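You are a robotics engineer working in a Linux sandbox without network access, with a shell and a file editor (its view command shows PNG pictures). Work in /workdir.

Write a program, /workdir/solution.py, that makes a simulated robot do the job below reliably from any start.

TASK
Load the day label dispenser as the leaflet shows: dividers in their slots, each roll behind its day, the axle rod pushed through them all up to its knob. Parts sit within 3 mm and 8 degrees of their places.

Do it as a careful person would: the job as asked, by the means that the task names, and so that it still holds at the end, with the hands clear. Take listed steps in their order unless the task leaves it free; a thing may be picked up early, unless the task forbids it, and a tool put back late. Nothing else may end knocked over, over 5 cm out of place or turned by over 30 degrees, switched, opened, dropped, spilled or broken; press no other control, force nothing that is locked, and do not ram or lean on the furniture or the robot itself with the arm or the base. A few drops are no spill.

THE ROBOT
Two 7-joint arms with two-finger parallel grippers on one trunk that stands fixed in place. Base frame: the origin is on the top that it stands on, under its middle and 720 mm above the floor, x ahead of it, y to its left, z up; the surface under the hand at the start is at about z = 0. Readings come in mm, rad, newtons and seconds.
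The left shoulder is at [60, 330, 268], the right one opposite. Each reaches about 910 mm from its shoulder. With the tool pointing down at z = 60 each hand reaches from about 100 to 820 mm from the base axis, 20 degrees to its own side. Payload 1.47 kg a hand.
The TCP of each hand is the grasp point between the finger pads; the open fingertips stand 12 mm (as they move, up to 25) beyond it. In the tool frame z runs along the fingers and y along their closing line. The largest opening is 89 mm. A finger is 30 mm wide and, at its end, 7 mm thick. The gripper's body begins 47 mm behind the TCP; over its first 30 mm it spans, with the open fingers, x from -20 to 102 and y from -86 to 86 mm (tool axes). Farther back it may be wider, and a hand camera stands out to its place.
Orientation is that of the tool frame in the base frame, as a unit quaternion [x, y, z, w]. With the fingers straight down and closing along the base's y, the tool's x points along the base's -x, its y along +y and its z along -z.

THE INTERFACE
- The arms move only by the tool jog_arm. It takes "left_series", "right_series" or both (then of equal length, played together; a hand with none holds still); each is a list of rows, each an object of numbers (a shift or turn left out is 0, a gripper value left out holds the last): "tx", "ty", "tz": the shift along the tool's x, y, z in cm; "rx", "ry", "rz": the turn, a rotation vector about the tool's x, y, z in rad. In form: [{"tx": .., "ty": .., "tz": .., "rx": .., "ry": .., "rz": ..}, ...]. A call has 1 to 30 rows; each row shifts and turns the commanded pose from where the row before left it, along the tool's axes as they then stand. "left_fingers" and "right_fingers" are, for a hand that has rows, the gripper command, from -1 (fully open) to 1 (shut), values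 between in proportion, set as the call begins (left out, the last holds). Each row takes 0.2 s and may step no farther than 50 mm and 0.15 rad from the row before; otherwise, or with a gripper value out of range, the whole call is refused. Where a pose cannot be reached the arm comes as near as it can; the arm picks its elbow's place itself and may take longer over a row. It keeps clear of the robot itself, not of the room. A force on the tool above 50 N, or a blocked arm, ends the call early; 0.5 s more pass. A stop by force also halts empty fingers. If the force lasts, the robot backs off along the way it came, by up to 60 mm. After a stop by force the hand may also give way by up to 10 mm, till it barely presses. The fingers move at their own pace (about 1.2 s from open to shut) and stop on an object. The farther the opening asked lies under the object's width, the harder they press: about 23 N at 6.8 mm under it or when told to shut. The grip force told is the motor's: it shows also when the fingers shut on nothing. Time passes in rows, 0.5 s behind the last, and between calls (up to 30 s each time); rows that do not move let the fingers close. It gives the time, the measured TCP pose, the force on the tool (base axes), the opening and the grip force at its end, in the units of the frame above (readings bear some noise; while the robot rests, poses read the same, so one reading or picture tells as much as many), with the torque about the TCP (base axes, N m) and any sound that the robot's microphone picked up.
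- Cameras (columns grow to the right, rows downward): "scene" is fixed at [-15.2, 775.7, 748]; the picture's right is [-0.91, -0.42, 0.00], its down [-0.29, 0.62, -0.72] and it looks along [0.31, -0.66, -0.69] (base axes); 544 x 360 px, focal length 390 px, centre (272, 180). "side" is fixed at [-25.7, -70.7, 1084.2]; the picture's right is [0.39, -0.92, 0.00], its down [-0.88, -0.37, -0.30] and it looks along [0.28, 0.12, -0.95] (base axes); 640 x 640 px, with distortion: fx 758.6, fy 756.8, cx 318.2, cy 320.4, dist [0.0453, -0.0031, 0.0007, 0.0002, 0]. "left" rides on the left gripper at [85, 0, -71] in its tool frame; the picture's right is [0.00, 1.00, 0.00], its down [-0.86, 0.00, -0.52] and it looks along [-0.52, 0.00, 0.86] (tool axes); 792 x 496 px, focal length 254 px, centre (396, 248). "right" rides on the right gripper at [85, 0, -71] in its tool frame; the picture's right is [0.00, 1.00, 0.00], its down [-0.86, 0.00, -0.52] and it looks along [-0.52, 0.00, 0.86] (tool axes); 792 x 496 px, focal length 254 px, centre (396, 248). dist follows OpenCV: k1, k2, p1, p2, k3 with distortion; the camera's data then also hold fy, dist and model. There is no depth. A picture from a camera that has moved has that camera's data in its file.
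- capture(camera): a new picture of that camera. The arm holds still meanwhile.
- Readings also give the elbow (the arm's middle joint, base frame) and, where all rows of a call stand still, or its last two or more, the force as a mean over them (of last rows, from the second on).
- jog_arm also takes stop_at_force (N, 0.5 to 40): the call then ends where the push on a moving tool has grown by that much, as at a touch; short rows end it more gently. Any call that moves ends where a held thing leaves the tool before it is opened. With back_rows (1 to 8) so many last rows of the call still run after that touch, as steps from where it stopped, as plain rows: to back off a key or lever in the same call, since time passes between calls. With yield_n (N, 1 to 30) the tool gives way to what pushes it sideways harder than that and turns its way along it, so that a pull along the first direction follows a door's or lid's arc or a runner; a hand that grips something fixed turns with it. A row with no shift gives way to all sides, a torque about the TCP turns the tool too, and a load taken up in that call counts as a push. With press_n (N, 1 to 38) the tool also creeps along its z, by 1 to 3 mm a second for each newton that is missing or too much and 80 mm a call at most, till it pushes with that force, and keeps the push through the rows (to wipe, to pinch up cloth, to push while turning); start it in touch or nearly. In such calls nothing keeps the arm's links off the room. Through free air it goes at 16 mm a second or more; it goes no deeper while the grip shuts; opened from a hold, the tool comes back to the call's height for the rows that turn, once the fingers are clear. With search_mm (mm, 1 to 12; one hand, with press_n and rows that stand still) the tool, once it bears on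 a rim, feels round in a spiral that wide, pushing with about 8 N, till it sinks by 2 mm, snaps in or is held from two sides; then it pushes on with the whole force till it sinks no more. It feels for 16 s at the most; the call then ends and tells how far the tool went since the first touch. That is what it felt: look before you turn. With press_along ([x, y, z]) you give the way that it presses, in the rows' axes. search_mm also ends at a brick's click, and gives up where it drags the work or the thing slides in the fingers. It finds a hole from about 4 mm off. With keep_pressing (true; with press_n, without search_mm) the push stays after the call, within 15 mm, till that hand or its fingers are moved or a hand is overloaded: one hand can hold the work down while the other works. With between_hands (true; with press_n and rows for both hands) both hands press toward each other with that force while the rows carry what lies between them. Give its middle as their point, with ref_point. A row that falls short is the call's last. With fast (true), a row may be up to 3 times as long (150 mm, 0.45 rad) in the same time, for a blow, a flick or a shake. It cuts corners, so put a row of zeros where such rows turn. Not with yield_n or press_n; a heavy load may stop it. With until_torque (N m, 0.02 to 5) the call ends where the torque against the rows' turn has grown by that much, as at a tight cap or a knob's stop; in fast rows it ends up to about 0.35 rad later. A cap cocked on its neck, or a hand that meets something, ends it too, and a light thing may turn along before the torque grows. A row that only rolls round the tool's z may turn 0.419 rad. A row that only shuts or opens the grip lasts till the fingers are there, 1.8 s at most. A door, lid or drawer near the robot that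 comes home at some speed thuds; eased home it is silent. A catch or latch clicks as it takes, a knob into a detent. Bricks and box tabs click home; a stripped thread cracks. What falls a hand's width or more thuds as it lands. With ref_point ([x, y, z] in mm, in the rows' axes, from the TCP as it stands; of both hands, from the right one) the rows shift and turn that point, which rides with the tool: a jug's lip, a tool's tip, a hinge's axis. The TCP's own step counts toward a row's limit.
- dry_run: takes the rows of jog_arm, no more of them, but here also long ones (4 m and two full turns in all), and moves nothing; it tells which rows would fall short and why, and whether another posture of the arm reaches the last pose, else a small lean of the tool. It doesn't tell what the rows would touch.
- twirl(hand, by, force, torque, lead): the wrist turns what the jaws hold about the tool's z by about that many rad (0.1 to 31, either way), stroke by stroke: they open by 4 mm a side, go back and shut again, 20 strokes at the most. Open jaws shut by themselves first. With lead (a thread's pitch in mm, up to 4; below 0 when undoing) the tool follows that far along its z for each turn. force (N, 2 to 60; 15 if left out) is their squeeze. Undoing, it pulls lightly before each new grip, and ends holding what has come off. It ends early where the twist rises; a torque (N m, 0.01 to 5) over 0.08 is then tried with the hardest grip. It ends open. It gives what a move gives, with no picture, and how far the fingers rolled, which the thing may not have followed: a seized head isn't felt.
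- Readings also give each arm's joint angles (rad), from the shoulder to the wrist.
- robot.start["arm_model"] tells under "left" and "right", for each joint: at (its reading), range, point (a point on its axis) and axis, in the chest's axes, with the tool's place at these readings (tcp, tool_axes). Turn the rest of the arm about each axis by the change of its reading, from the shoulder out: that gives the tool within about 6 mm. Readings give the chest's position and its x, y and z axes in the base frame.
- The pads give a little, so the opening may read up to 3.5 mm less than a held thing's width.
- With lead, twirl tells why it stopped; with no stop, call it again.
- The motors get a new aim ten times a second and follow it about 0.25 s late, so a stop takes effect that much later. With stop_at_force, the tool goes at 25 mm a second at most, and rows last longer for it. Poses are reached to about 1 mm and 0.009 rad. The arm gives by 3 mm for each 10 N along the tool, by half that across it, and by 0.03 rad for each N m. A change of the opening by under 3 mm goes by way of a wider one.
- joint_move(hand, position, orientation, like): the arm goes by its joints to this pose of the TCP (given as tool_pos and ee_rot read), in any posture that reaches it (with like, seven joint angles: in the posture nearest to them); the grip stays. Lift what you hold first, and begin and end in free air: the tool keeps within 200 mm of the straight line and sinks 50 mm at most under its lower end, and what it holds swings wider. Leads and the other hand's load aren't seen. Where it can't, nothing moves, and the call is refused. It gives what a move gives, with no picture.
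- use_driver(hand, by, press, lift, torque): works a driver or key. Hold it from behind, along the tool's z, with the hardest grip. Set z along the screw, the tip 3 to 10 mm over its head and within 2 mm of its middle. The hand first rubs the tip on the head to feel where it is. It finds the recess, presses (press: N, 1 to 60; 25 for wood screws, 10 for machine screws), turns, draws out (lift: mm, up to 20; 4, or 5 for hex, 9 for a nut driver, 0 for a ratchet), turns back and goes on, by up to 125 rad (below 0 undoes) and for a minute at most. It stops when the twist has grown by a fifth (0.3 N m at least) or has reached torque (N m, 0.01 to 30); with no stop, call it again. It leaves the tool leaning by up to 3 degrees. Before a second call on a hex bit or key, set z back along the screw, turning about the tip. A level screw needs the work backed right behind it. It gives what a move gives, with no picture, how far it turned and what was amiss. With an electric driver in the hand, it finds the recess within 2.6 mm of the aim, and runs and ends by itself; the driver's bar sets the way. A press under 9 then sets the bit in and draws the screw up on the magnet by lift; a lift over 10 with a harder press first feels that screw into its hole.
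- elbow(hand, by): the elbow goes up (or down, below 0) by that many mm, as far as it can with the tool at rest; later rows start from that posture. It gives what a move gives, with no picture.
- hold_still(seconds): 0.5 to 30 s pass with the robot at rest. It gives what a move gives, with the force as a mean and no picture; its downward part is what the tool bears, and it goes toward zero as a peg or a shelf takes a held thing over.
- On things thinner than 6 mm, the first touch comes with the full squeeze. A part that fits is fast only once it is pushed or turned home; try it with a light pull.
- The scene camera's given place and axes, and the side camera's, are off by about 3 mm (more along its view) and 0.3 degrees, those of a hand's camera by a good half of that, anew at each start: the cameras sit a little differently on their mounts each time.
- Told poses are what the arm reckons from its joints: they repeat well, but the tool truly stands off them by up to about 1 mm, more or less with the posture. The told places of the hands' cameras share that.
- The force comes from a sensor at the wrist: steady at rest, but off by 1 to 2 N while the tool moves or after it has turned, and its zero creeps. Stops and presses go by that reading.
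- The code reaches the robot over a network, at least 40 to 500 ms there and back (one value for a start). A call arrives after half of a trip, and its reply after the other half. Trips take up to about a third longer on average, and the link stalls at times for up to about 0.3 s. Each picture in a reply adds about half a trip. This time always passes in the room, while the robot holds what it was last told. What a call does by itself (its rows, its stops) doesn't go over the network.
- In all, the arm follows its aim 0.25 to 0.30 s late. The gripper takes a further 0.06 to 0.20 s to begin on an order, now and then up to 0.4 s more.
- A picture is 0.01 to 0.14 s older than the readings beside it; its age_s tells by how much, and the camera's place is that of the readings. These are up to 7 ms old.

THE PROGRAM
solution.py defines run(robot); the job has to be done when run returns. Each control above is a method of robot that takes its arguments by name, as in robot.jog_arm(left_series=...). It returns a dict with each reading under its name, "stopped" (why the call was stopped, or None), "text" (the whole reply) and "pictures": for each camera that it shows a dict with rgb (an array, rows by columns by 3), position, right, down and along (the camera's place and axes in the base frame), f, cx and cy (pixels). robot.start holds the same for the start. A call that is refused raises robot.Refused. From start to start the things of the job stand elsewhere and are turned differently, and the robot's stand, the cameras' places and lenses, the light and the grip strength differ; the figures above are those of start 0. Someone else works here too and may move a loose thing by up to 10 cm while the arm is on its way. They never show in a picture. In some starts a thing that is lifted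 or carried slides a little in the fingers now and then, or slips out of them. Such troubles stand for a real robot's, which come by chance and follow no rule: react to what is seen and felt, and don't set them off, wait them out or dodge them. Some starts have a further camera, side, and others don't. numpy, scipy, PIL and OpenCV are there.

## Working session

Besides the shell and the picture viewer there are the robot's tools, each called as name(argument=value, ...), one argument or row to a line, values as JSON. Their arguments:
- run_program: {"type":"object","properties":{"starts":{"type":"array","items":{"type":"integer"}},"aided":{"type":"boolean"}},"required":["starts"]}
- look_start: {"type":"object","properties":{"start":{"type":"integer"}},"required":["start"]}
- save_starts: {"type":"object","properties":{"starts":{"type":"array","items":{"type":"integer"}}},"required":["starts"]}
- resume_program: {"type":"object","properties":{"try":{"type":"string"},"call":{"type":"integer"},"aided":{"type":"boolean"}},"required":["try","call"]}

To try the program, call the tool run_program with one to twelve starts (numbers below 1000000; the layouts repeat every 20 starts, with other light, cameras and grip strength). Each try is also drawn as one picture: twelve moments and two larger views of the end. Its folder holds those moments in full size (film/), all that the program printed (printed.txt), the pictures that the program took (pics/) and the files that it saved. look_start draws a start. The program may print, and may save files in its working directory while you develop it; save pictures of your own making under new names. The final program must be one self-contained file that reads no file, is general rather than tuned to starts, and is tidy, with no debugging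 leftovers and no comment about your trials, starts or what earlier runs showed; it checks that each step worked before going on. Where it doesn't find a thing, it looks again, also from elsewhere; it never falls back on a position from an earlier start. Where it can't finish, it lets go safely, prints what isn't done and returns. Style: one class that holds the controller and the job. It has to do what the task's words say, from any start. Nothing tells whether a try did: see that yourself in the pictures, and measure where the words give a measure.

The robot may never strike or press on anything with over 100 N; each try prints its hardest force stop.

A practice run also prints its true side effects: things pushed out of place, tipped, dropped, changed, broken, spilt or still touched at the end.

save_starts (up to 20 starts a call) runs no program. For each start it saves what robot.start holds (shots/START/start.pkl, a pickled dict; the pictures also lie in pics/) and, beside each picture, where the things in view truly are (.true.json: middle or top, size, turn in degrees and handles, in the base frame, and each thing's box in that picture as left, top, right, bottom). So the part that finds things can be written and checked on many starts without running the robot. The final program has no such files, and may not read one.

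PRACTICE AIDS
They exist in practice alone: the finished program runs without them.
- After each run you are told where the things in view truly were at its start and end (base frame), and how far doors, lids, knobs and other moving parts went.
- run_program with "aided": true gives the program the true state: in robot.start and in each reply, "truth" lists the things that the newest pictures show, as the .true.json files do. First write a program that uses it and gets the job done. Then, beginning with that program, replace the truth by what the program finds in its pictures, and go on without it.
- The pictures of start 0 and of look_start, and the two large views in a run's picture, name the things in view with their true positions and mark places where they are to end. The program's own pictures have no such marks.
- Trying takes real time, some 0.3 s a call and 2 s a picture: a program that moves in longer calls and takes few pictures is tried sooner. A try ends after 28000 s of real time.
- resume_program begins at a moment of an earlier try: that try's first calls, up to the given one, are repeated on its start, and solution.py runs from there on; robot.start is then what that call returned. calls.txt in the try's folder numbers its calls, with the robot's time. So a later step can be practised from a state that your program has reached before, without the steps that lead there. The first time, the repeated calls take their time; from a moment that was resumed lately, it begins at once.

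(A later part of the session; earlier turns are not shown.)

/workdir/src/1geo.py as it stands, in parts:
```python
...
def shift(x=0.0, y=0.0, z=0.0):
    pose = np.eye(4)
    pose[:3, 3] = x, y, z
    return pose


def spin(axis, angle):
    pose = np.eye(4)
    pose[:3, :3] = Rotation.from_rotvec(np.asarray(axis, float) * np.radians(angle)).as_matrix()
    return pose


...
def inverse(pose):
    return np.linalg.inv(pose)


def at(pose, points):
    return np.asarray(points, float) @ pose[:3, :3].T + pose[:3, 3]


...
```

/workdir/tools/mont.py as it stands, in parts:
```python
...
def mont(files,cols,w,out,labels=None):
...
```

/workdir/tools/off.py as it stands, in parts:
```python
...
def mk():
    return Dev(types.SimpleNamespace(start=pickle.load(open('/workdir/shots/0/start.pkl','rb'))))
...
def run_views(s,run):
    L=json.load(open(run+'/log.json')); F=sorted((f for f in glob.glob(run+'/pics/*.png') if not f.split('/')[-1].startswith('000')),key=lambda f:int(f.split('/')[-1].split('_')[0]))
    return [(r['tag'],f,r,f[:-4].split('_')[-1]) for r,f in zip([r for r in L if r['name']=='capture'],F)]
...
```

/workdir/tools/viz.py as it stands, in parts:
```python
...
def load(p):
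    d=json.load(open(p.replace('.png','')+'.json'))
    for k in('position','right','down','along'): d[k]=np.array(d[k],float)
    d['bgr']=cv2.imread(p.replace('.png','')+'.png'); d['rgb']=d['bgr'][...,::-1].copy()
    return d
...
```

```bash
cd /workdir; cat src/9dev.py tools/ed.py tools/off.py tools/lg.py tools/mont.py; nproc; free -g
```

```text
import json, sys, traceback
def M(T): return np.round([*T[:3,3],*np.degrees(Rotation.from_matrix(T[:3,:3]).as_rotvec())],1).tolist()
def rnd(a):
    if isinstance(a,(float,np.floating)): return round(float(a),2)
    if isinstance(a,np.ndarray): return np.round(a,1).tolist()
    if isinstance(a,(list,tuple)): return [rnd(x) for x in a]
    return a[:90] if isinstance(a,str) else a
class Dev(DispenserLoader):
    def __init__(s,robot):
        s.log=[]; s.notes=[]; DispenserLoader.__init__(s,robot)
    def note(s,*a): s.notes.append(f"{len(s.log)} "+' '.join(str(rnd(x)) for x in a))
    def true_error(s,name,pose):
        T=[t for t in s.state.get('truth',[]) if name in t['name'] and 'rack' not in t['name']]
        if not T: return None
        t=min(T,key=lambda t:np.linalg.norm(np.subtract(t['centre'],pose[:3,3])))
        return np.round(at(inverse(pose),t['centre']),1).tolist(),t['tilt']
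    def lost(s,hand):
        s.note('LOST',hand); s.look(hand); s.call('capture',camera='scene'); s.look_from(hand,(260,s.aim[hand][1,3],220)); raise Setback('lost')
    def call(s,name,**a):
        r=DispenserLoader.call(s,name,**a); f=sys._getframe(1); tag=[]
        while f and f.f_code.co_name!='work': tag.append(f'{f.f_code.co_name}:{f.f_lineno}'); f=f.f_back
        s.log.append(dict(n=len(s.log)+1,tag=' '.join(tag[::-1]),name=name,camera=a.get('camera'),t=s.state['t'],stopped=r.get('stopped'),
          extra={k:v for k,v in r.items() if not any(w in k for w in('left','right','chest','truth','pictures','text','stopped')) and k!='t'},
          truth=[(t['name'],t['centre'],t['yaw'],t['tilt']) for t in r.get('truth',[])],mount={h:m.tolist() for h,m in s.mount.items()},
          dispenser=None if s.dispenser is None else s.dispenser.tolist(),dividers=list(s.dividers),rolls=list(s.rolls),**{k:s.state[k] for k in s.state if k.startswith(('left_','right_'))}))
        return r
def run(robot):
    j=Dev(robot)
    try: j.work()
    except Setback as e: print('SETBACK',e)
    except Exception: print(traceback.format_exc()[-700:])
    finally: json.dump(j.log,open('log.json','w')); open('notes.txt','w').write('\n'.join(j.notes)+'\n')
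def sub(f,*pairs):
    s=open('/workdir/src/'+f).read()
    for a,b in zip(pairs[::2],pairs[1::2]):
        assert s.count(a)==1,(s.count(a),a); s=s.replace(a,b)
    open('/workdir/src/'+f,'w').write(s)
def func(f,name,new):
    import re
    s=open('/workdir/src/'+f).read(); m=re.search(r'^( *)def '+name+r'\(',s,re.M); ind=m.group(1)
    e=re.search(r'\n\n+(?= {0,%d}[^ \n])|\n*\Z'%len(ind),s[m.end():])
    s=s[:m.start()]+new.strip('\n')+s[m.end()+e.start():] if new else s[:m.start()]+s[m.end()+e.end():]
    open('/workdir/src/'+f,'w').write(s)
import sys,json,time,pickle,glob,types; sys.path.insert(0,'/workdir/tools')
exec(''.join(open('/workdir/src/'+f).read() for f in('1geo.py','2ctl.py','3vis.py','4job.py','9dev.py')))
import viz
from viz import stack
def mk():
    return Dev(types.SimpleNamespace(start=pickle.load(open('/workdir/shots/0/start.pkl','rb'))))
def lv(s,p,w=88.8):
    return s.view_of('left' if 'left' in p else 'right',viz.load(p),w)
def run_views(s,run):
    L=json.load(open(run+'/log.json')); F=sorted((f for f in glob.glob(run+'/pics/*.png') if not f.split('/')[-1].startswith('000')),key=lambda f:int(f.split('/')[-1].split('_')[0]))
    return [(r['tag'],f,r,f[:-4].split('_')[-1]) for r,f in zip([r for r in L if r['name']=='capture'],F)]
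def restore(s,r,f):
    h=f[:-4].split('_')[-1]; s.state.update({k:v for k,v in r.items() if k.startswith(('left_','right_'))})
    s.state['truth']=[dict(name=t[0],centre=t[1],yaw=t[2],tilt=t[3]) for t in r['truth']]
    s.mount={k:np.array(m) for k,m in r['mount'].items()}; s.dispenser=None if r['dispenser'] is None else np.array(r['dispenser'])
    s.dividers={i:shift((i-2.5)*PITCH,0,AXLE) for i in r['dividers']}; s.rolls={i:shift((i-3)*PITCH,0,AXLE) for i in r['rolls']}
    return lv(s,f,r[h+'_grip_width'])
def ov(s,v,items,others=(),crop=None,k=2):
    im=cv2.resize(v.image[...,::-1].clip(0,255).astype(np.uint8),None,fx=k,fy=k,interpolation=cv2.INTER_CUBIC)
    for form,pose in items:
        e=s.outline(v,form,pose); e=e[s.in_sight(v,pose,e[:,:3],[(form,pose),*others])]
        if not len(e): continue
        n,o,f=s.match(v,pose,e,1.5)
        for u,g in zip(s.project(v,pose,e[:,:3]),f&(abs(o)<.7)):
            cv2.circle(im,(int(((u[0]+.5)*k-.5)*16),int(((u[1]+.5)*k-.5)*16)),20,(255,255,0) if g else (255,0,255),-1,cv2.LINE_AA,4)
    if crop: im=im[int(crop[1]*k):int(crop[3]*k),int(crop[0]*k):int(crop[2]*k)]
    return im
def P(T): return np.round([*T[:3,3],yaw_of(T)],1).tolist()
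import json,sys,numpy as np
from scipy.spatial.transform import Rotation as Rot
L=json.load(open(sys.argv[1]+'/log.json')); a,b=int(sys.argv[2]),int(sys.argv[3]); h=sys.argv[4]; names=sys.argv[5:]
for r in L[a-1:b]:
    R=Rot.from_quat(r[h+'_ee_rot']).as_matrix()
    T=[t for t in r['truth'] if any(n in t[0] for n in names)]
    T=sorted(T,key=lambda t:np.linalg.norm(np.subtract(t[1],r[h+'_tool_pos'])))[:1]
    print(r['n'],r['tag'],r['name'][:5],r['t'],r[h+'_tool_pos'],round(np.degrees(np.arctan2(R[1,0],R[0,0])),1),'F',r[h+'_wrist_force'],r[h+'_torque'],r[h+'_grip_width'],(r['stopped'] or '')[:70],r['extra'] if set(r['extra'])-{'taken'} else '',[(t[1],t[2],t[3]) for t in T])
import sys,cv2,numpy as np
def mont(files,cols,w,out,labels=None):
    ims=[]
    for i,f in enumerate(files):
        im=cv2.imread(f) if isinstance(f,str) else f
        h=int(im.shape[0]*w/im.shape[1])
        im=cv2.resize(im,(w,h),interpolation=cv2.INTER_AREA if w<im.shape[1] else cv2.INTER_CUBIC)
        lab=labels[i] if labels else (f.split('/')[-1] if isinstance(f,str) else str(i))
        cv2.putText(im,lab,(3,14),0,0.5,(0,0,0),3);cv2.putText(im,lab,(3,14),0,0.5,(0,255,255),1)
        ims.append(im)
    H=max(i.shape[0] for i in ims)
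    rows=(len(ims)+cols-1)//cols
    M=np.zeros((rows*H,cols*w,3),np.uint8)
    for i,im in enumerate(ims):
        M[i//cols*H:i//cols*H+im.shape[0],i%cols*w:i%cols*w+w]=im
    cv2.imwrite(out,M)
if __name__=='__main__':
    mont(sys.argv[4:],int(sys.argv[2]),int(sys.argv[3]),sys.argv[1])
2
               total        used        free      shared  buff/cache   available
Mem:               3           0           3           0           0           3
Swap:              0           0           0
```

```bash
cd /workdir; cat runs/011_start41/notes.txt | cut -c1-260; echo; cat runs/011_start42/notes.txt | cut -c1-300 | tail -22
```

```text
21 rolls [[1, [[-1.0, -6.0, 0.0], 90]], [0, [[-0.7, 3.9, 0.0], 90]], [4, [[-0.2, 6.3, 0.0], 90]], [3, [[0.3, -2.0, 0.0], 90]], [2, [[0.2, -1.0, 0.0], 90]], [6, [[1.0, 0.2, 0.0], 90]]]
23 rolls [[5, [[1.0, 0.2, 0.0], 90]], [1, [[-1.0, -6.0, 0.0], 90]], [0, [[-0.7, 3.9, 0.0], 90]], [4, [[-2.0, -2.0, 0.0], 90]], [3, [[0.3, -2.0, 0.0], 90]], [2, [[0.2, -1.0, 0.0], 90]], [6, [[1.0, 0.2, 0.0], 90]]]
37 rack 0.49 73 0.79 [-0.1, -0.0, 0.1, 0.0, -1.9, -0.1]
48 held 0.71 56 [-0.0, -0.1, 0.1, -1.2, 0.0, -0.0] [[0.2, -0.0, 2.7], 0]
50 seat [0, 0] [-0.7, 0.0, -0.1] [-0.6, -0.6, 2.4]
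55 divider 0 0.82 0.17 [-0.2, 0.0, -0.0] [[-0.2, 0.0, 0.6], 0]
57 rack 0.51 93 0.75 [0.1, -0.2, 0.1, 0.0, -0.0, -0.0]
68 held 0.79 57 [-0.0, -0.3, -0.9, -1.8, -0.0, -0.0] [[0.1, 0.3, 2.7], 0]
70 seat [0, 0] [-1.0, 0.1, -0.0] [-0.5, -0.3, 0.6]
75 divider 1 0.66 -4.96 [-2.3, 0.1, -0.8] [[-1.6, -0.1, -0.4], 5]
77 rack 0.65 103 0.72 [-0.1, -0.1, 0.0, -0.0, -0.1, -0.0]
88 held 0.95 56 [-0.0, -1.0, -0.3, 0.1, 0.0, -0.0] [[0.5, 1.1, 2.6], 0]
90 seat [0, 0] [-0.6, 0.1, -0.4] [-3.6, -1.1, 1.3]
95 divider 2 0.75 0.09 [-0.4, 0.0, -0.0] [[0.5, 0.1, 0.6], 0]
97 rack 0.72 105 0.68 [-0.1, -0.2, 0.1, -0.0, 0.0, -0.0]
108 held 0.93 56 [-0.0, -1.2, -0.8, -0.1, 0.0, 0.0] [[0.6, 0.2, 2.7], 0]
110 seat [0, 0] [-0.6, 0.0, -0.6] [-1.3, 0.2, 1.2]
115 divider 3 0.84 0.1 [-0.9, 0.0, -0.0] [[-0.2, -0.3, 0.5], 0]
117 rack 0.76 106 0.65 [-0.1, 0.1, 0.0, 0.0, -0.0, 0.0]
128 held 0.86 57 [-0.0, -0.5, -0.8, 2.0, -0.0, 0.0] [[0.4, 0.2, 3.8], 0]
130 seat [0, 0] [-0.0, -0.1, 0.3] [-0.3, 0.1, 0.6]
135 divider 4 0.75 -0.93 [0.2, 0.1, -0.2] [[0.9, -0.2, 0.6], 0]
137 rack 0.86 102 0.79 [-0.1, -0.2, 0.0, -0.0, 0.0, 0.2]
148 held 0.88 52 [-0.1, -0.8, -0.4, 0.2, 0.0, 0.0] [[-0.2, 0.7, 3.7], 0]
150 seat [0, 0] [-0.1, -0.3, -0.4] [-1.0, 0.2, 0.5]
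155 divider 5 0.88 0.17 [-0.5, 0.0, -0.1] [[0.2, -0.4, 0.6], 0]
158 bay 0 [[0.84, 0.05]] [[[0.3, 0.5, 2.8], 0]]
160 roll 0 1.69 [[0.4, 1.1, -0.0], 90]
167 in hand 0.42 55 [-0.6, -3.4, -5.8, -0.0, 0.1, 0.2]
169 lowered [-0.1, -0.0, 0.2]
172 placed 0 0.71 [-0.6, 0.2, 1.3, -0.0, -0.5, -1.0] [[0.2, -0.5, -0.5], 90]
174 bay 1 [[0.82, -0.13], [0.83, -4.41]] [[[0.6, 0.4, 2.8], 0], [[-1.2, 0.3, 1.8], 5]]
180 bay 1 [[0.82, -3.94], [0.81, 5.14]] [[[-1.5, 0.4, 1.8], 4], [[3.7, 0.4, 1.8], 5]]
182 roll 1 1.75 [[0.8, -0.0, -0.0], 90]
189 in hand 0.63 54 [-0.9, 1.4, 1.4, -0.0, -0.2, 0.4]
191 lowered [-0.1, -0.1, 0.2]
194 placed 1 0.79 [-0.8, 0.9, 0.5, -0.0, -0.2, -1.5] [[0.5, 0.6, -0.3], 90]
196 bay 2 [[0.81, 5.52], [0.81, -0.08]] [[[3.8, 0.4, 2.0], 5], [[1.0, 0.3, 3.0], 0]]
202 bay 2 [[0.84, -3.81], [0.8, 5.86]] [[[-1.2, 0.6, 3.0], 4], [[4.0, 0.5, 2.0], 6]]
204 roll 2 1.61 [[1.2, 0.3, -0.0], 90]
211 in hand 0.55 53 [-1.7, -3.7, -3.0, 0.0, 0.1, 0.5]
213 lowered [0.1, -0.2, -0.1]
216 placed 2 0.71 [-1.0, -0.2, 1.1, -0.0, 0.1, 1.8] [[-0.6, -0.5, 0.0], 90]
218 bay 3 [[0.77, 5.68], [0.78, -0.29]] [[[3.8, 0.3, 2.1], 6], [[0.0, 0.2, 3.1], 0]]
224 bay 3 [[0.75, -3.64], [0.77, 7.43]] [[[-1.1, 0.7, 3.0], 4], [[4.1, 0.6, 2.0], 8]]
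226 roll 3 1.63 [[0.7, -0.6, -0.0], 90]
233 in hand 0.76 55 [-0.3, 0.3, 0.7, 0.0, -0.2, 0.0]
235 lowered [-0.1, 0.1, -0.5]
238 placed 3 0.77 [-0.5, 0.3, 1.6, -0.0, -0.5, -1.1] [[-0.2, -1.0, -0.2], 90]
240 bay 4 [[0.59, 7.68], [0.69, -0.05]] [[[4.3, 0.4, 1.9], 8], [[1.5, 0.4, 2.9], 0]]
246 bay 4 [[0.81, -3.18], [0.75, 5.36]] [[[-0.9, 0.3, 3.1], 3], [[3.3, 0.2, 2.1], 5]]
248 roll 4 1.71 [[0.8, 1.7, -0.0], 90]
255 in hand 0.57 54 [0.3, -2.4, -3.0, 0.0, -0.4, -0.1]
257 lowered [0.1, -0.2, -0.3]
260 placed 4 0.81 [-0.5, 0.2, 2.1, -0.0, -0.0, 0.0] [[1.3, -0.6, 0.1], 90]
262 bay 5 [[0.81, 5.47], [0.79, -0.06]] [[[3.2, 0.4, 2.1], 5], [[0.4, 0.4, 3.1], 0]]
268 bay 5 [[0.83, -3.14], [0.71, 6.88]] [[[-0.6, 0.4, 3.0], 3], [[4.6, 0.3, 2.0], 7]]
270 roll 5 1.65 [[0.9, -0.3, -0.0], 90]
277 in hand 0.81 54 [-0.1, 1.7, 2.2, -0.0, -0.2, -0.1]
279 lowered [0.0, 0.3, 0.7]
282 placed 5 0.81 [0.0, 1.3, 1.4, 0.0, -0.2, -1.4] [[1.4, 0.6, 0.2], 90]
284 bay 6 [[0.57, 6.07]] [[[4.6, 0.6, 2.1], 7]]
290 bay 6 [[0.79, -0.1]] [[[0.7, 0.2, 3.2], 0]]
292 roll 6 1.46 [[0.2, -0.8, -0.0], 90]
299 in hand 0.71 56 [-0.9, 1.6, -2.5, 0.0, -0.0, 0.2]
301 lowered [0.2, -0.5, 0.4]
304 placed 6 0.69 [-1.1, 1.3, 1.1, 0.0, 0.2, -0.1] [[-0.5, 1.6, 0.2], 90]
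313 rod 0.67 [-0.5, 0.7, -0.1, -0.0, 0.0, 0.1]
316 rod grip 8.4
321 rod in hand 0.3 [0.1, -0.2, -0.2, -0.0, -2.2, 0.5] tip [15.2, -2.6, -9.5] [[3.0, 0.6, -4.0], 88]
324 rod at 239.0 stopped in row 7 (right hand): the force on the tool changed by as much as was asked; the  [0.0, -0.3, -0.2] [[15.0, 0.6, -4.0], 88]
325 rod at 130 stopped in row 2 (right hand): the force on the tool changed by as much as was asked; the  [-0.4, 0.5, -0.5] [[124.0, -0.3, -4.3], 88]
326 False [0.0, 0.0, 0.0, 0.0, -0.0, -0.0]
327 rod at 38 stopped in row 2 (right hand): the force on the tool changed by as much as was asked; the  [0.1, -0.2, -0.5] [[215.0, 0.6, -4.0], 88]
333 pushed None [1.7, 0.2, -0.4] [[253.0, 34.1, -14.2], 91]

190 roll 2 1.56 [[0.3, -0.6, -0.0], 90]
197 in hand 0.59 51 [-1.9, -5.2, -5.6, 0.0, 0.1, 0.5]
199 lowered [-0.4, -0.0, -0.4]
202 placed 2 0.81 [-0.5, 0.1, 1.7, -0.0, -0.4, -0.6] [[0.2, -1.0, 0.0], 90]
204 bay 3 [[0.81, -0.25], [0.79, -0.3]] [[[0.8, 0.2, 3.1], 0], [[-0.0, 0.2, 3.1], 0]]
206 roll 3 0.64 [[122.8, 195.2, 0.0], 90]
208 rolls [[4, [[0.0, -3.0, 0.0], 90]], [5, [[-141.9, -36.2, 0.0], 90]], [3, [[0.0, -3.0, 0.0], 90]], [6, [[55.0, 50.0, 0.0], 90]]]
210 roll 3 1.63 [[0.2, -1.6, -0.0], 90]
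217 in hand 0.62 50 [-0.4, -0.1, 0.3, -0.0, 0.0, 0.1]
219 lowered [-0.2, 0.3, 0.3]
222 placed 3 0.71 [-0.6, 0.2, 0.4, -0.0, -0.1, 0.3] [[0.0, -1.8, 0.1], 90]
224 bay 4 [[0.78, -0.33], [0.64, -7.23]] [[[0.1, 0.3, 3.4], 0], [[-2.7, 0.3, 2.4], 8]]
230 bay 4 [[0.82, -4.39], [0.78, 3.53]] [[[-0.7, 0.1, 2.3], 4], [[2.5, 0.2, 3.3], 4]]
232 roll 4 1.66 [[0.5, -0.1, -0.0], 90]
239 in hand 0.6 52 [0.2, -3.5, -3.6, 0.0, -0.5, -0.2]
241 lowered [0.1, 0.6, -0.1]
244 placed 4 0.79 [-0.9, 0.4, 1.6, -0.0, -0.1, 0.3] [[0.3, -0.9, 0.1], 90]
246 bay 5 [[0.78, 3.57], [0.81, 0.25]] [[[2.4, 0.3, 3.5], 4], [[0.6, 0.3, 3.5], 0]]
252 bay 5 [[0.85, -4.52], [0.82, 5.54]] [[[-2.0, 0.1, 2.3], 4], [[3.2, -0.8, 2.3], 6]]
254 roll 5 1.09 [[-134.1, -16.0, 0.0], 90]
260 roll 5 1.05 [[-134.4, -16.0, 0.0], 90]
266 roll 5 1.07 [[-134.6, -15.7, 0.0], 90]
```

View /workdir/runs/011_start41/film.png

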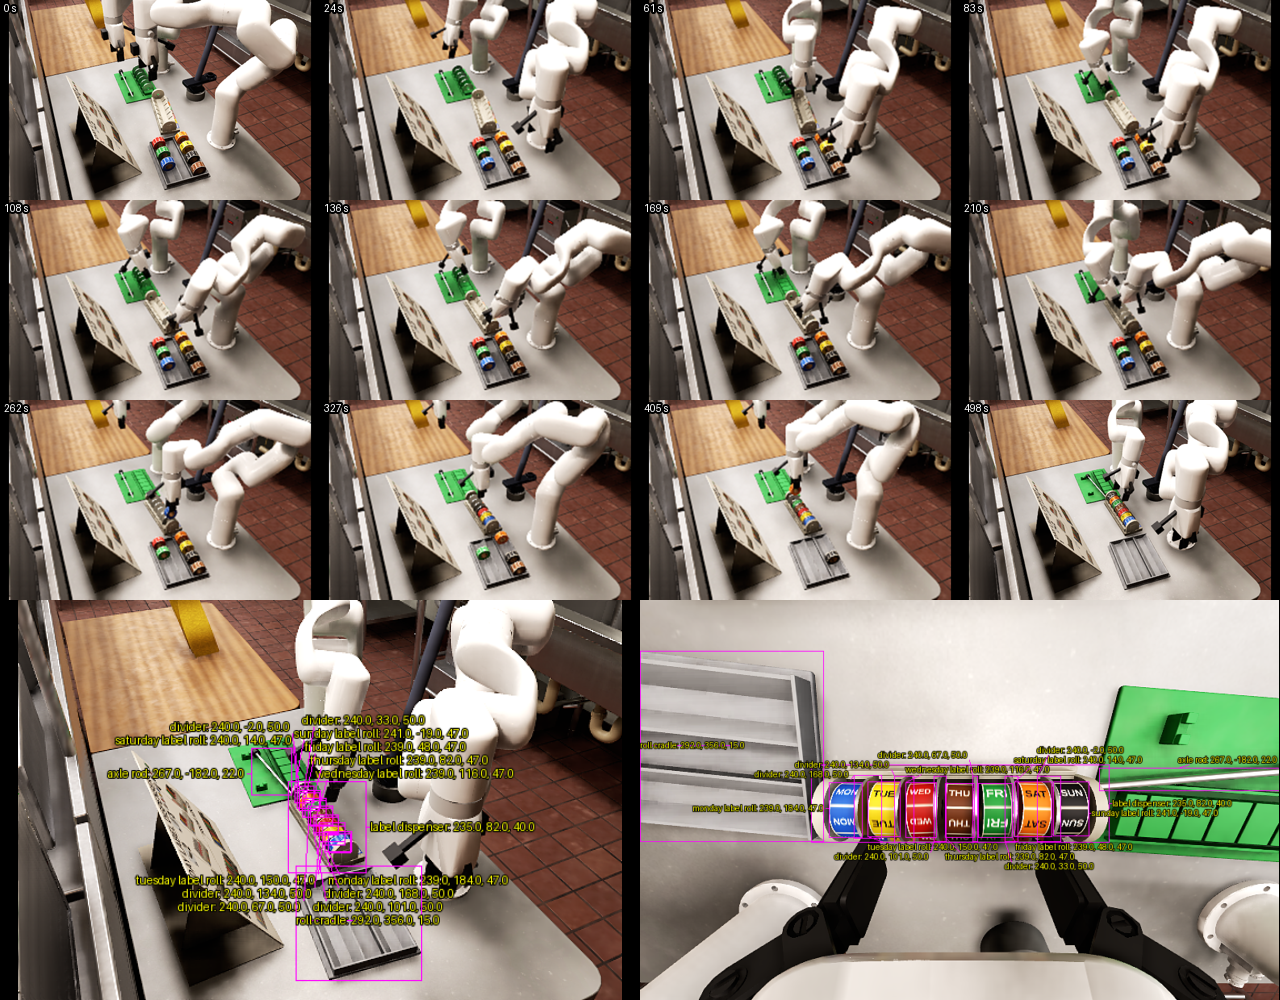

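```bash
cd /workdir; head -3 runs/011_start42/notes.txt | cut -c1-400; cat > tmp/a.py <<'E'
exec(open('/workdir/tools/off.py').read())
s=mk(); V=run_views(s,'runs/011_start42')
for i,(t,f,r,h) in enumerate(V):
    if 'find_rolls' in t or r['n']>250: print(i,r['n'],t,f)
E
python3 tmp/a.py
```

```text
21 rolls [[1, [[0.0, -3.0, 0.0], 90]], [4, [[0.0, 1.0, 0.0], 90]], [2, [[-2.0, 1.0, 0.0], 90]], [0, [[-2.0, 1.0, 0.0], 90]], [6, [[2.0, -3.0, 0.0], 90]], [5, [[2.0, -3.0, 0.0], 90]], [3, [[111.0, 188.0, 0.0], 90]]]
35 rack 0.5 72 0.81 [-0.2, 0.0, 0.1, -0.0, -1.4, -0.1]
46 held 0.89 56 [0.0, -0.9, -0.9, 0.2, -0.0, 0.0] [[0.1, 0.1, 3.2], 0]
8 21 survey:647 find_rolls:623 look_from:499 look:486 runs/011_start42/pics/026_left.png
49 208 set_roll:815 fetch_roll:799 find_rolls:623 look_from:499 look:486 runs/011_start42/pics/240_left.png
59 252 set_roll:814 spread_bay:775 look:486 runs/011_start42/pics/288_left.png
60 254 set_roll:815 fetch_roll:795 look:486 runs/011_start42/pics/290_left.png
61 260 set_roll:815 fetch_roll:795 look:486 runs/011_start42/pics/296_left.png
62 266 set_roll:815 fetch_roll:795 look:486 runs/011_start42/pics/302_left.png
```

```bash
cd /workdir; python3 tools/mont.py tmp/m.png 2 700 runs/011_start42/pics/{026,240,290,296}_left.png
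```

```text
(no output)
```

View /workdir/tmp/m.png

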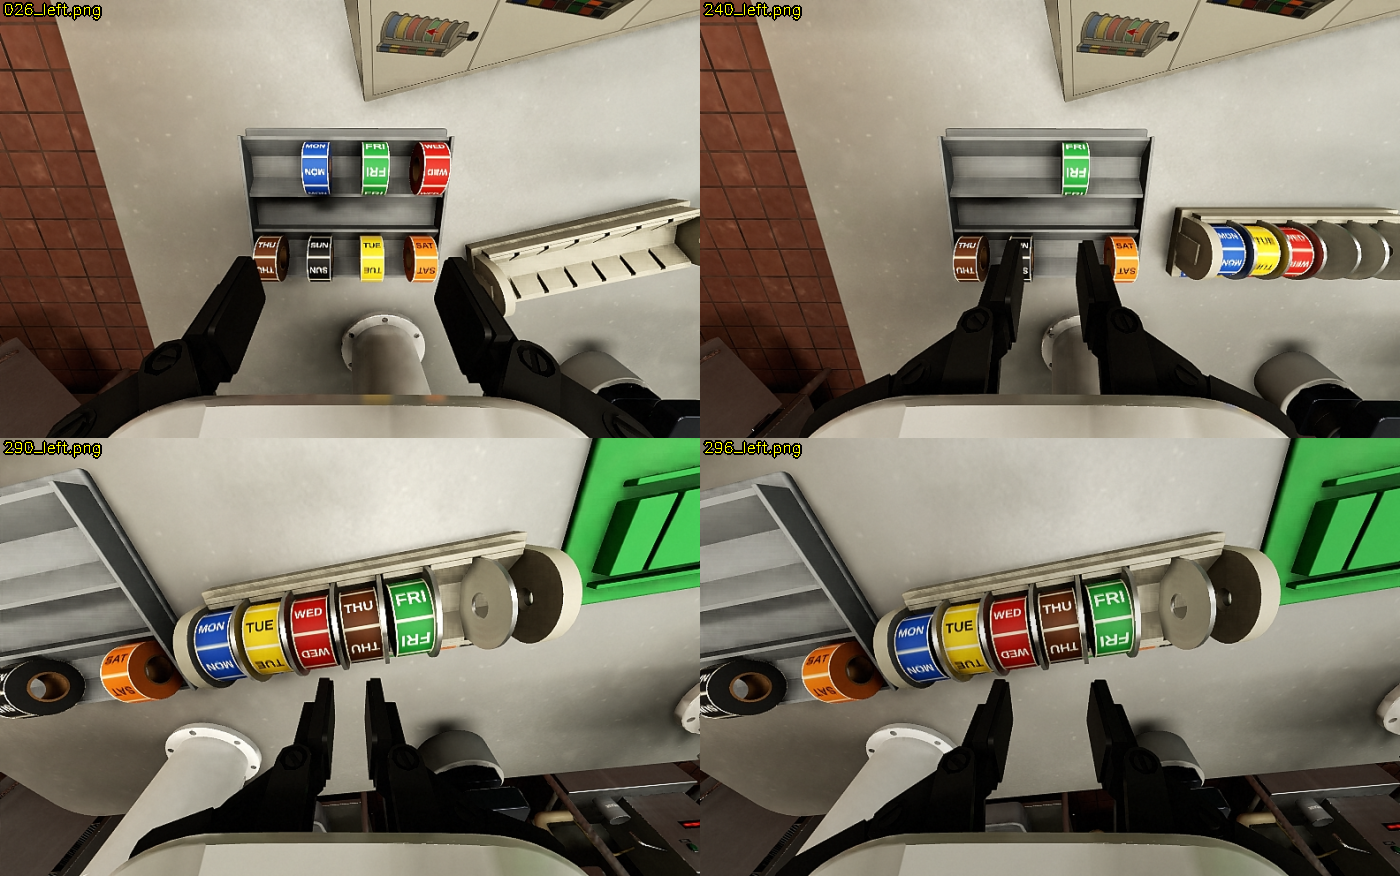

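```bash
cd /workdir; cat tools/viz.py tools/meas.py | head -130; cat > tmp/a.py <<'E'
exec(open('/workdir/tools/off.py').read())
for k in range(20):
    T={}
    for f in glob.glob(f'shots/{k}/pics/*.true.json'):
        d=json.load(open(f)); d=d if isinstance(d,list) else d.get('things',d)
        for t in d: T[t['name']+(str(t['centre']) if t['name']=='divider' else '')]=t
    c=T['roll cradle']; C=shift(*c['centre'][:2])@spin(Z,c['yaw'])
    print(k,c['centre'],c['yaw'],c['size'],sorted([tuple(np.round(at(inverse(C),t['centre'])[:2]).astype(int).tolist()) for n,t in T.items() if 'label roll' in n],key=lambda p:(p[1]>0,p[0])))
E
python3 tmp/a.py
```

```text
import cv2,json,numpy as np
def load(p):
    d=json.load(open(p.replace('.png','')+'.json'))
    for k in('position','right','down','along'): d[k]=np.array(d[k],float)
    d['bgr']=cv2.imread(p.replace('.png','')+'.png'); d['rgb']=d['bgr'][...,::-1].copy()
    return d
def proj(c,P):
    d=np.asarray(P,float)-c['position']
    z=d@c['along']
    return np.stack([c['cx']+c['f']*(d@c['right'])/z-0.5,c['cy']+c['f']*(d@c['down'])/z-0.5],-1)
def ray(c,uv):
    uv=np.asarray(uv,float)
    return c['along']+((uv[...,0:1]+0.5-c['cx'])/c['f'])*c['right']+((uv[...,1:2]+0.5-c['cy'])/c['f'])*c['down']
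def frame(x,y,yaw):
    a=np.radians(yaw); T=np.eye(4); T[:2,:2]=[[np.cos(a),-np.sin(a)],[np.sin(a),np.cos(a)]]; T[:2,3]=x,y
    return T
def local(c,T):
    d=dict(c); R=T[:3,:3]
    d['position']=R.T@(c['position']-T[:3,3])
    for k in('right','down','along'): d[k]=R.T@c[k]
    return d
def rect(c,axis,val,ur,vr,s=6,grid=10,o=None):
    u=np.arange(ur[0],ur[1],1/s); v=np.arange(vr[1],vr[0],-1/s)
    U,V=np.meshgrid(u,v); W=np.full_like(U,val)
    P={'z':(U,V,W),'x':(W,U,V),'y':(U,W,V)}[axis]
    uv=proj(c,np.stack(P,-1)).astype(np.float32)
    im=cv2.remap(c['bgr'],uv[...,0],uv[...,1],cv2.INTER_CUBIC)
    ov=im.copy()
    for g in np.arange(np.ceil(ur[0]/grid)*grid,ur[1],grid):
        x=int(round((g-ur[0])*s)); cv2.line(ov,(x,0),(x,im.shape[0]),(255,255,0),1); cv2.putText(im,str(int(g)),(x+2,12),0,0.38,(0,0,255),1); cv2.putText(ov,str(int(g)),(x+2,12),0,0.38,(0,0,255),1)
    for g in np.arange(np.ceil(vr[0]/grid)*grid,vr[1],grid):
        y=int(round((vr[1]-g)*s)); cv2.line(ov,(0,y),(im.shape[1],y),(255,255,0),1); cv2.putText(im,str(int(g)),(2,y-2),0,0.38,(0,0,255),1); cv2.putText(ov,str(int(g)),(2,y-2),0,0.38,(0,0,255),1)
    return cv2.addWeighted(im,0.65,ov,0.35,0)
def tri(obs):
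    A=np.zeros((3,3));b=np.zeros(3)
    for c,uv in obs:
        d=ray(c,uv); d/=np.linalg.norm(d); M=np.eye(3)-np.outer(d,d); A+=M; b+=M@c['position']
    P=np.linalg.solve(A,b)
    return P,[np.round(proj(c,P)-uv,1) for c,uv in obs]
def stack(rows):
    W=max(sum(i.shape[1] for i in r) for r in rows); out=[]
    for r in rows:
        H=max(i.shape[0] for i in r); M=np.zeros((H,W,3),np.uint8); x=0
        for i in r: M[:i.shape[0],x:x+i.shape[1]]=i; x+=i.shape[1]
        out.append(M)
    return np.vstack(out)
import sys; sys.path.insert(0,'/workdir/tools')
from viz import *
from scipy.optimize import least_squares
from scipy.spatial.transform import Rotation as Rot
from scipy.spatial import ConvexHull
from scipy.ndimage import map_coordinates
def hull(pts):
    return np.unique(np.round(ConvexHull(np.array(pts,float)).equations,5),axis=0)
def prism(profile,x0,x1): return hull([(x,y,z) for x in(x0,x1) for y,z in profile])
def box(x0,x1,y0,y1,z0,z1): return prism([(y0,z0),(y1,z0),(y1,z1),(y0,z1)],x0,x1)
def hidden(eye,P,solids,shrink=0.35):
    D=P-eye; out=np.zeros(len(P),bool)
    for S in solids:
        a=S[:,:3]@eye+S[:,3]+shrink; b=D@S[:,:3].T
        with np.errstate(divide='ignore',invalid='ignore'): t=-a/b
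        lo=np.where(b<0,t,0).max(1); hi=np.where(b>0,t,1).min(1)
        out|=np.maximum(lo,0)<np.minimum(hi,1)
    return out
def seg(a,b,n,m=0.12):
    a=np.array(a,float);b=np.array(b,float); t=np.linspace(m,1-m,n)[:,None]
    return np.hstack([a+t*(b-a),np.tile((b-a)/np.linalg.norm(b-a),(n,1))])
def arc(x,y,z,r,a0,a1,n):
    a=np.radians(np.linspace(a0,a1,n))
    return np.stack([x+0*a,y+r*np.cos(a),z+r*np.sin(a),0*a,-np.sin(a),np.cos(a)],1)
def corr(v,e):
    d=dict(v); A=np.stack([v['right'],v['down'],v['along']],1)
    d['position']=v['position']+A@e[:3]; A=A@Rot.from_rotvec(np.array(e[3:6])/100).as_matrix()
    d['right'],d['down'],d['along']=A.T
    if len(e)>6: d['f']=v['f']*(1+e[6]/100)
    return d
def search(img,uv,n,half):
    s=np.arange(-half-1,half+1.01,0.5); t=np.stack([-n[:,1],n[:,0]],1)
    acc=0
    for k in(-1,0,1):
        q=(uv[:,None]+s[None,:,None]*n[:,None]+k*t[:,None]).astype(np.float32)
        acc=acc+cv2.remap(img,q[...,0],q[...,1],cv2.INTER_LINEAR)/3
    g=np.linalg.norm(acc[:,2:]-acc[:,:-2],axis=2); s=s[1:-1]
    pk=(g[:,1:-1]>=g[:,:-2])&(g[:,1:-1]>g[:,2:])
    i=np.argmax(g[:,1:-1]*pk*np.exp(-0.5*(s[1:-1]/half*1.2)**2),1)+1; r=np.arange(len(uv))
    a,b,c=g[r,i-1],g[r,i],g[r,i+1]
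    return s[i]+0.25*(a-c)/np.minimum(a-2*b+c,-1e-6), b*pk[r,i-1]
def handmask(v):
    m=(v['bgr'].max(2)<45).astype(np.uint8); m[:285]=0; m[450:]=1
    m=cv2.morphologyEx(m,cv2.MORPH_OPEN,np.ones((9,9)))
    return cv2.dilate(m,np.ones((13,13)))
def fit(model,solids,par,views,fixed=(),halves=(6,4,3,2,1.5,1.5),e0=None,fix_e=False,draw=None):
    names=[k for k in par if k not in fixed]; p0=np.array([par[k] for k in names],float)
    e0=np.zeros(7) if e0 is None else np.array(e0,float)
    x=np.r_[p0,e0,np.zeros(3*len(views))]
    def un(x):
        p=dict(par); p.update(zip(names,x[:len(names)])); e=x[len(names):len(names)+7]; o=x[len(names)+7:].reshape(-1,3)
        T=frame(p['X'],p['Y'],p['yaw']); vs=[]
        for v,oo in zip(views,o):
            c=corr(v,e); c['position']=c['position']+oo; vs.append(local(c,T))
        return p,e,o,vs
    for v in views: v['img']=cv2.GaussianBlur(v['bgr'].astype(np.float32),(0,0),0.6); v['hm']=handmask(v)
    for half in halves:
        p,e,o,vs=un(x); S=solids(p); C=[]
        for v in vs:
            M=model(p,v['position']); uv=proj(v,M[:,:3]); t=proj(v,M[:,:3]+0.1*M[:,3:])-uv; L=np.linalg.norm(t,axis=1); t/=L[:,None]+1e-9; n=np.stack([-t[:,1],t[:,0]],1)
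            ok=(uv[:,0]>8)&(uv[:,0]<784)&(uv[:,1]>8)&(uv[:,1]<488)&((M[:,:3]-v['position'])@v['along']>10)&~hidden(v['position'],M[:,:3],S)
            I=np.flatnonzero(ok); I=I[v['hm'][uv[I,1].astype(int),uv[I,0].astype(int)]==0]
            d,g=search(v['img'],uv[I],n[I],half); k=g>12
            C.append((I[k],uv[I[k]]+d[k,None]*n[I[k]],n[I[k]]))
        def res(x):
            p,e,o,vs=un(x); r=[]
            for v,(I,q,n) in zip(vs,C):
                rr=((proj(v,model(p,v['position'])[I,:3])-q)*n).sum(1); r.append(np.sign(rr)*np.sqrt(0.16*np.log1p(rr**2/0.16))*2 if half<3.5 else np.sign(rr)*np.sqrt(np.log1p(rr**2))*2)
            return np.r_[np.concatenate(r),(x[:len(names)]-p0)/3,(e-e0)/np.array([2,2,2,.3,.3,.3,.5])*(300 if fix_e else 3),o.ravel()/0.4*4]
        x=least_squares(res,x,max_nfev=6).x
    p,e,o,vs=un(x)
    print({k:round(float(v),2) for k,v in p.items()}); print('cam',np.round(e,2),'view offs rms',np.round(o.std(0),2),'max',np.round(abs(o).max(),2))
    rr=[((proj(v,model(p,v['position'])[I,:3])-q)*n).sum(1) for v,(I,q,n) in zip(vs,C)]
    print('n, mad',[(len(r),round(float(np.median(abs(r))),2)) for r in rr])
    return p,e,vs
def overlay(v,M,S=None,crop=None,s=2):
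    uv=proj(v,M[:,:3]); ok=((M[:,:3]-v['position'])@v['along']>10)
    if S is not None: ok&=~hidden(v['position'],M[:,:3],S)
    im=cv2.resize(v['bgr'],None,fx=s,fy=s,interpolation=cv2.INTER_CUBIC)
    for u in uv[ok]:
        if abs(u).max()<3000: cv2.circle(im,(int(((u[0]+.5)*s-.5)*16),int(((u[1]+.5)*s-.5)*16)),16,(255,0,255),-1,cv2.LINE_AA,4)
    if crop: im=im[int(crop[1]*s):int(crop[3]*s),int(crop[0]*s):int(crop[2]*s)]
    return im
0 [275.0, 395.0, 15.0] -85.0 [230.0, 190.0, 30.0] [(-86, -54), (-29, -54), (30, -53), (88, -53), (-30, 51), (29, 51), (87, 52)]Traceback (most recent call last):
  File "/workdir/tmp/a.py", line 7, in <module>
    c=T['roll cradle']; C=shift(*c['centre'][:2])@spin(Z,c['yaw'])
      ~^^^^^^^^^^^^^^^
KeyError: 'roll cradle'
```

```bash
cd /workdir; sed -i "s/    c=T\['roll cradle'\];/    if 'roll cradle' not in T: print(k,'none',list(T)); continue\n    c=T['roll cradle'];/" tmp/a.py; python3 tmp/a.py | cut -c1-220; ls runs/011_start41/pics | tail -30 | tr '\n' ' '
```

```text
0 [275.0, 395.0, 15.0] -85.0 [230.0, 190.0, 30.0] [(-86, -54), (-29, -54), (30, -53), (88, -53), (-30, 51), (29, 51), (87, 52)]
1 none ['label dispenser', 'monday label roll', 'tuesday label roll', 'wednesday label roll', 'thursday label roll', 'friday label roll', 'saturday label roll', 'sunday label roll', 'divider[223.0, -127.0, 38.0]', 'divid
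2 none ['label dispenser', 'monday label roll', 'tuesday label roll', 'wednesday label roll', 'thursday label roll', 'friday label roll', 'saturday label roll', 'sunday label roll', 'divider[263.0, -124.0, 38.0]', 'divid
3 [268.0, 425.0, 15.0] -90.0 [230.0, 190.0, 30.0] [(-87, -53), (-29, -53), (29, -53), (87, -53), (-29, 51), (29, 51), (87, 51)]
4 none ['label dispenser', 'monday label roll', 'tuesday label roll', 'wednesday label roll', 'thursday label roll', 'friday label roll', 'saturday label roll', 'sunday label roll', 'divider[240.0, -113.0, 38.0]', 'divid
5 none ['label dispenser', 'monday label roll', 'tuesday label roll', 'wednesday label roll', 'thursday label roll', 'friday label roll', 'saturday label roll', 'sunday label roll', 'divider[244.0, -118.0, 38.0]', 'divid
6 none ['label dispenser', 'monday label roll', 'tuesday label roll', 'wednesday label roll', 'thursday label roll', 'friday label roll', 'saturday label roll', 'sunday label roll', 'divider[250.0, -119.0, 38.0]', 'divid
7 none ['label dispenser', 'monday label roll', 'tuesday label roll', 'wednesday label roll', 'thursday label roll', 'friday label roll', 'saturday label roll', 'sunday label roll', 'divider[213.0, -74.0, 38.0]', 'divide
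8 none ['label dispenser', 'monday label roll', 'tuesday label roll', 'wednesday label roll', 'thursday label roll', 'friday label roll', 'saturday label roll', 'sunday label roll', 'divider[260.0, -121.0, 38.0]', 'divid
9 [268.0, 375.0, 15.0] -95.0 [230.0, 190.0, 30.0] [(-87, -53), (-30, -53), (29, -53), (87, -53), (-30, 52), (29, 52), (87, 52)]
10 none ['label dispenser', 'monday label roll', 'tuesday label roll', 'wednesday label roll', 'thursday label roll', 'friday label roll', 'saturday label roll', 'sunday label roll', 'divider[241.0, -116.0, 38.0]', 'divi
11 none ['label dispenser', 'monday label roll', 'tuesday label roll', 'wednesday label roll', 'thursday label roll', 'friday label roll', 'saturday label roll', 'sunday label roll', 'divider[255.0, -110.0, 38.0]', 'divi
12 none ['label dispenser', 'monday label roll', 'tuesday label roll', 'wednesday label roll', 'thursday label roll', 'friday label roll', 'saturday label roll', 'sunday label roll', 'divider[223.0, -127.0, 38.0]', 'divi
13 none ['label dispenser', 'monday label roll', 'tuesday label roll', 'wednesday label roll', 'thursday label roll', 'friday label roll', 'saturday label roll', 'sunday label roll', 'divider[250.0, -55.0, 38.0]', 'divid
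14 none ['label dispenser', 'monday label roll', 'tuesday label roll', 'wednesday label roll', 'thursday label roll', 'friday label roll', 'saturday label roll', 'sunday label roll', 'divider[263.0, -174.0, 38.0]', 'divi
15 none ['label dispenser', 'monday label roll', 'tuesday label roll', 'wednesday label roll', 'thursday label roll', 'friday label roll', 'saturday label roll', 'sunday label roll', 'divider[213.0, -74.0, 38.0]', 'divid
16 none ['label dispenser', 'monday label roll', 'tuesday label roll', 'wednesday label roll', 'thursday label roll', 'friday label roll', 'saturday label roll', 'sunday label roll', 'divider[252.0, -205.0, 38.0]', 'divi
17 none ['label dispenser', 'monday label roll', 'tuesday label roll', 'wednesday label roll', 'thursday label roll', 'friday label roll', 'saturday label roll', 'sunday label roll', 'divider[209.0, -107.0, 38.0]', 'divi
18 none ['label dispenser', 'monday label roll', 'tuesday label roll', 'wednesday label roll', 'thursday label roll', 'friday label roll', 'saturday label roll', 'sunday label roll', 'divider[249.0, -114.0, 38.0]', 'divi
19 none ['label dispenser', 'monday label roll', 'tuesday label roll', 'wednesday label roll', 'thursday label roll', 'friday label roll', 'saturday label roll', 'sunday label roll', 'divider[268.0, -76.0, 38.0]', 'divid
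324_left.json 324_left.png 330_left.json 330_left.png 332_left.json 332_left.png 340_left.json 340_left.png 345_left.json 345_left.png 348_right.json 348_right.png 350_right.json 350_right.png 352_right.json 352_right.png 355_right.json 355_right.png 362_left.json 362_left.png 363_right.json 363_right.png 369_right.json 369_right.png 374_right.json 374_right.png 378_right.json 378_right.png 380_right.json 380_right.png 
```

```bash
cd /workdir; cat > tmp/a.py <<'E'
exec(open('/workdir/tools/off.py').read())
s=mk(); V=run_views(s,'runs/011_start41')
c=[t for t in V[-1][2]['truth'] if 'cradle' in t[0]]; print(c)
sel=[(t,f,r,h) for t,f,r,h in V if 'fetch_roll' in t or 'find_rolls' in t]
print([f.split('/')[-1] for t,f,r,h in sel])
import mont
mont.mont([sel[0][1],sel[-1][1],sel[-2][1],V[-1][1]],2,792,'tmp/m.png')
E
python3 tmp/a.py
```

```text
[['roll cradle', [292.0, 356.0, 15.0], -96.0, 0]]
['027_left.png', '030_left.png', '191_left.png', '215_left.png', '238_left.png', '262_left.png', '286_left.png', '309_left.png', '332_left.png']
```

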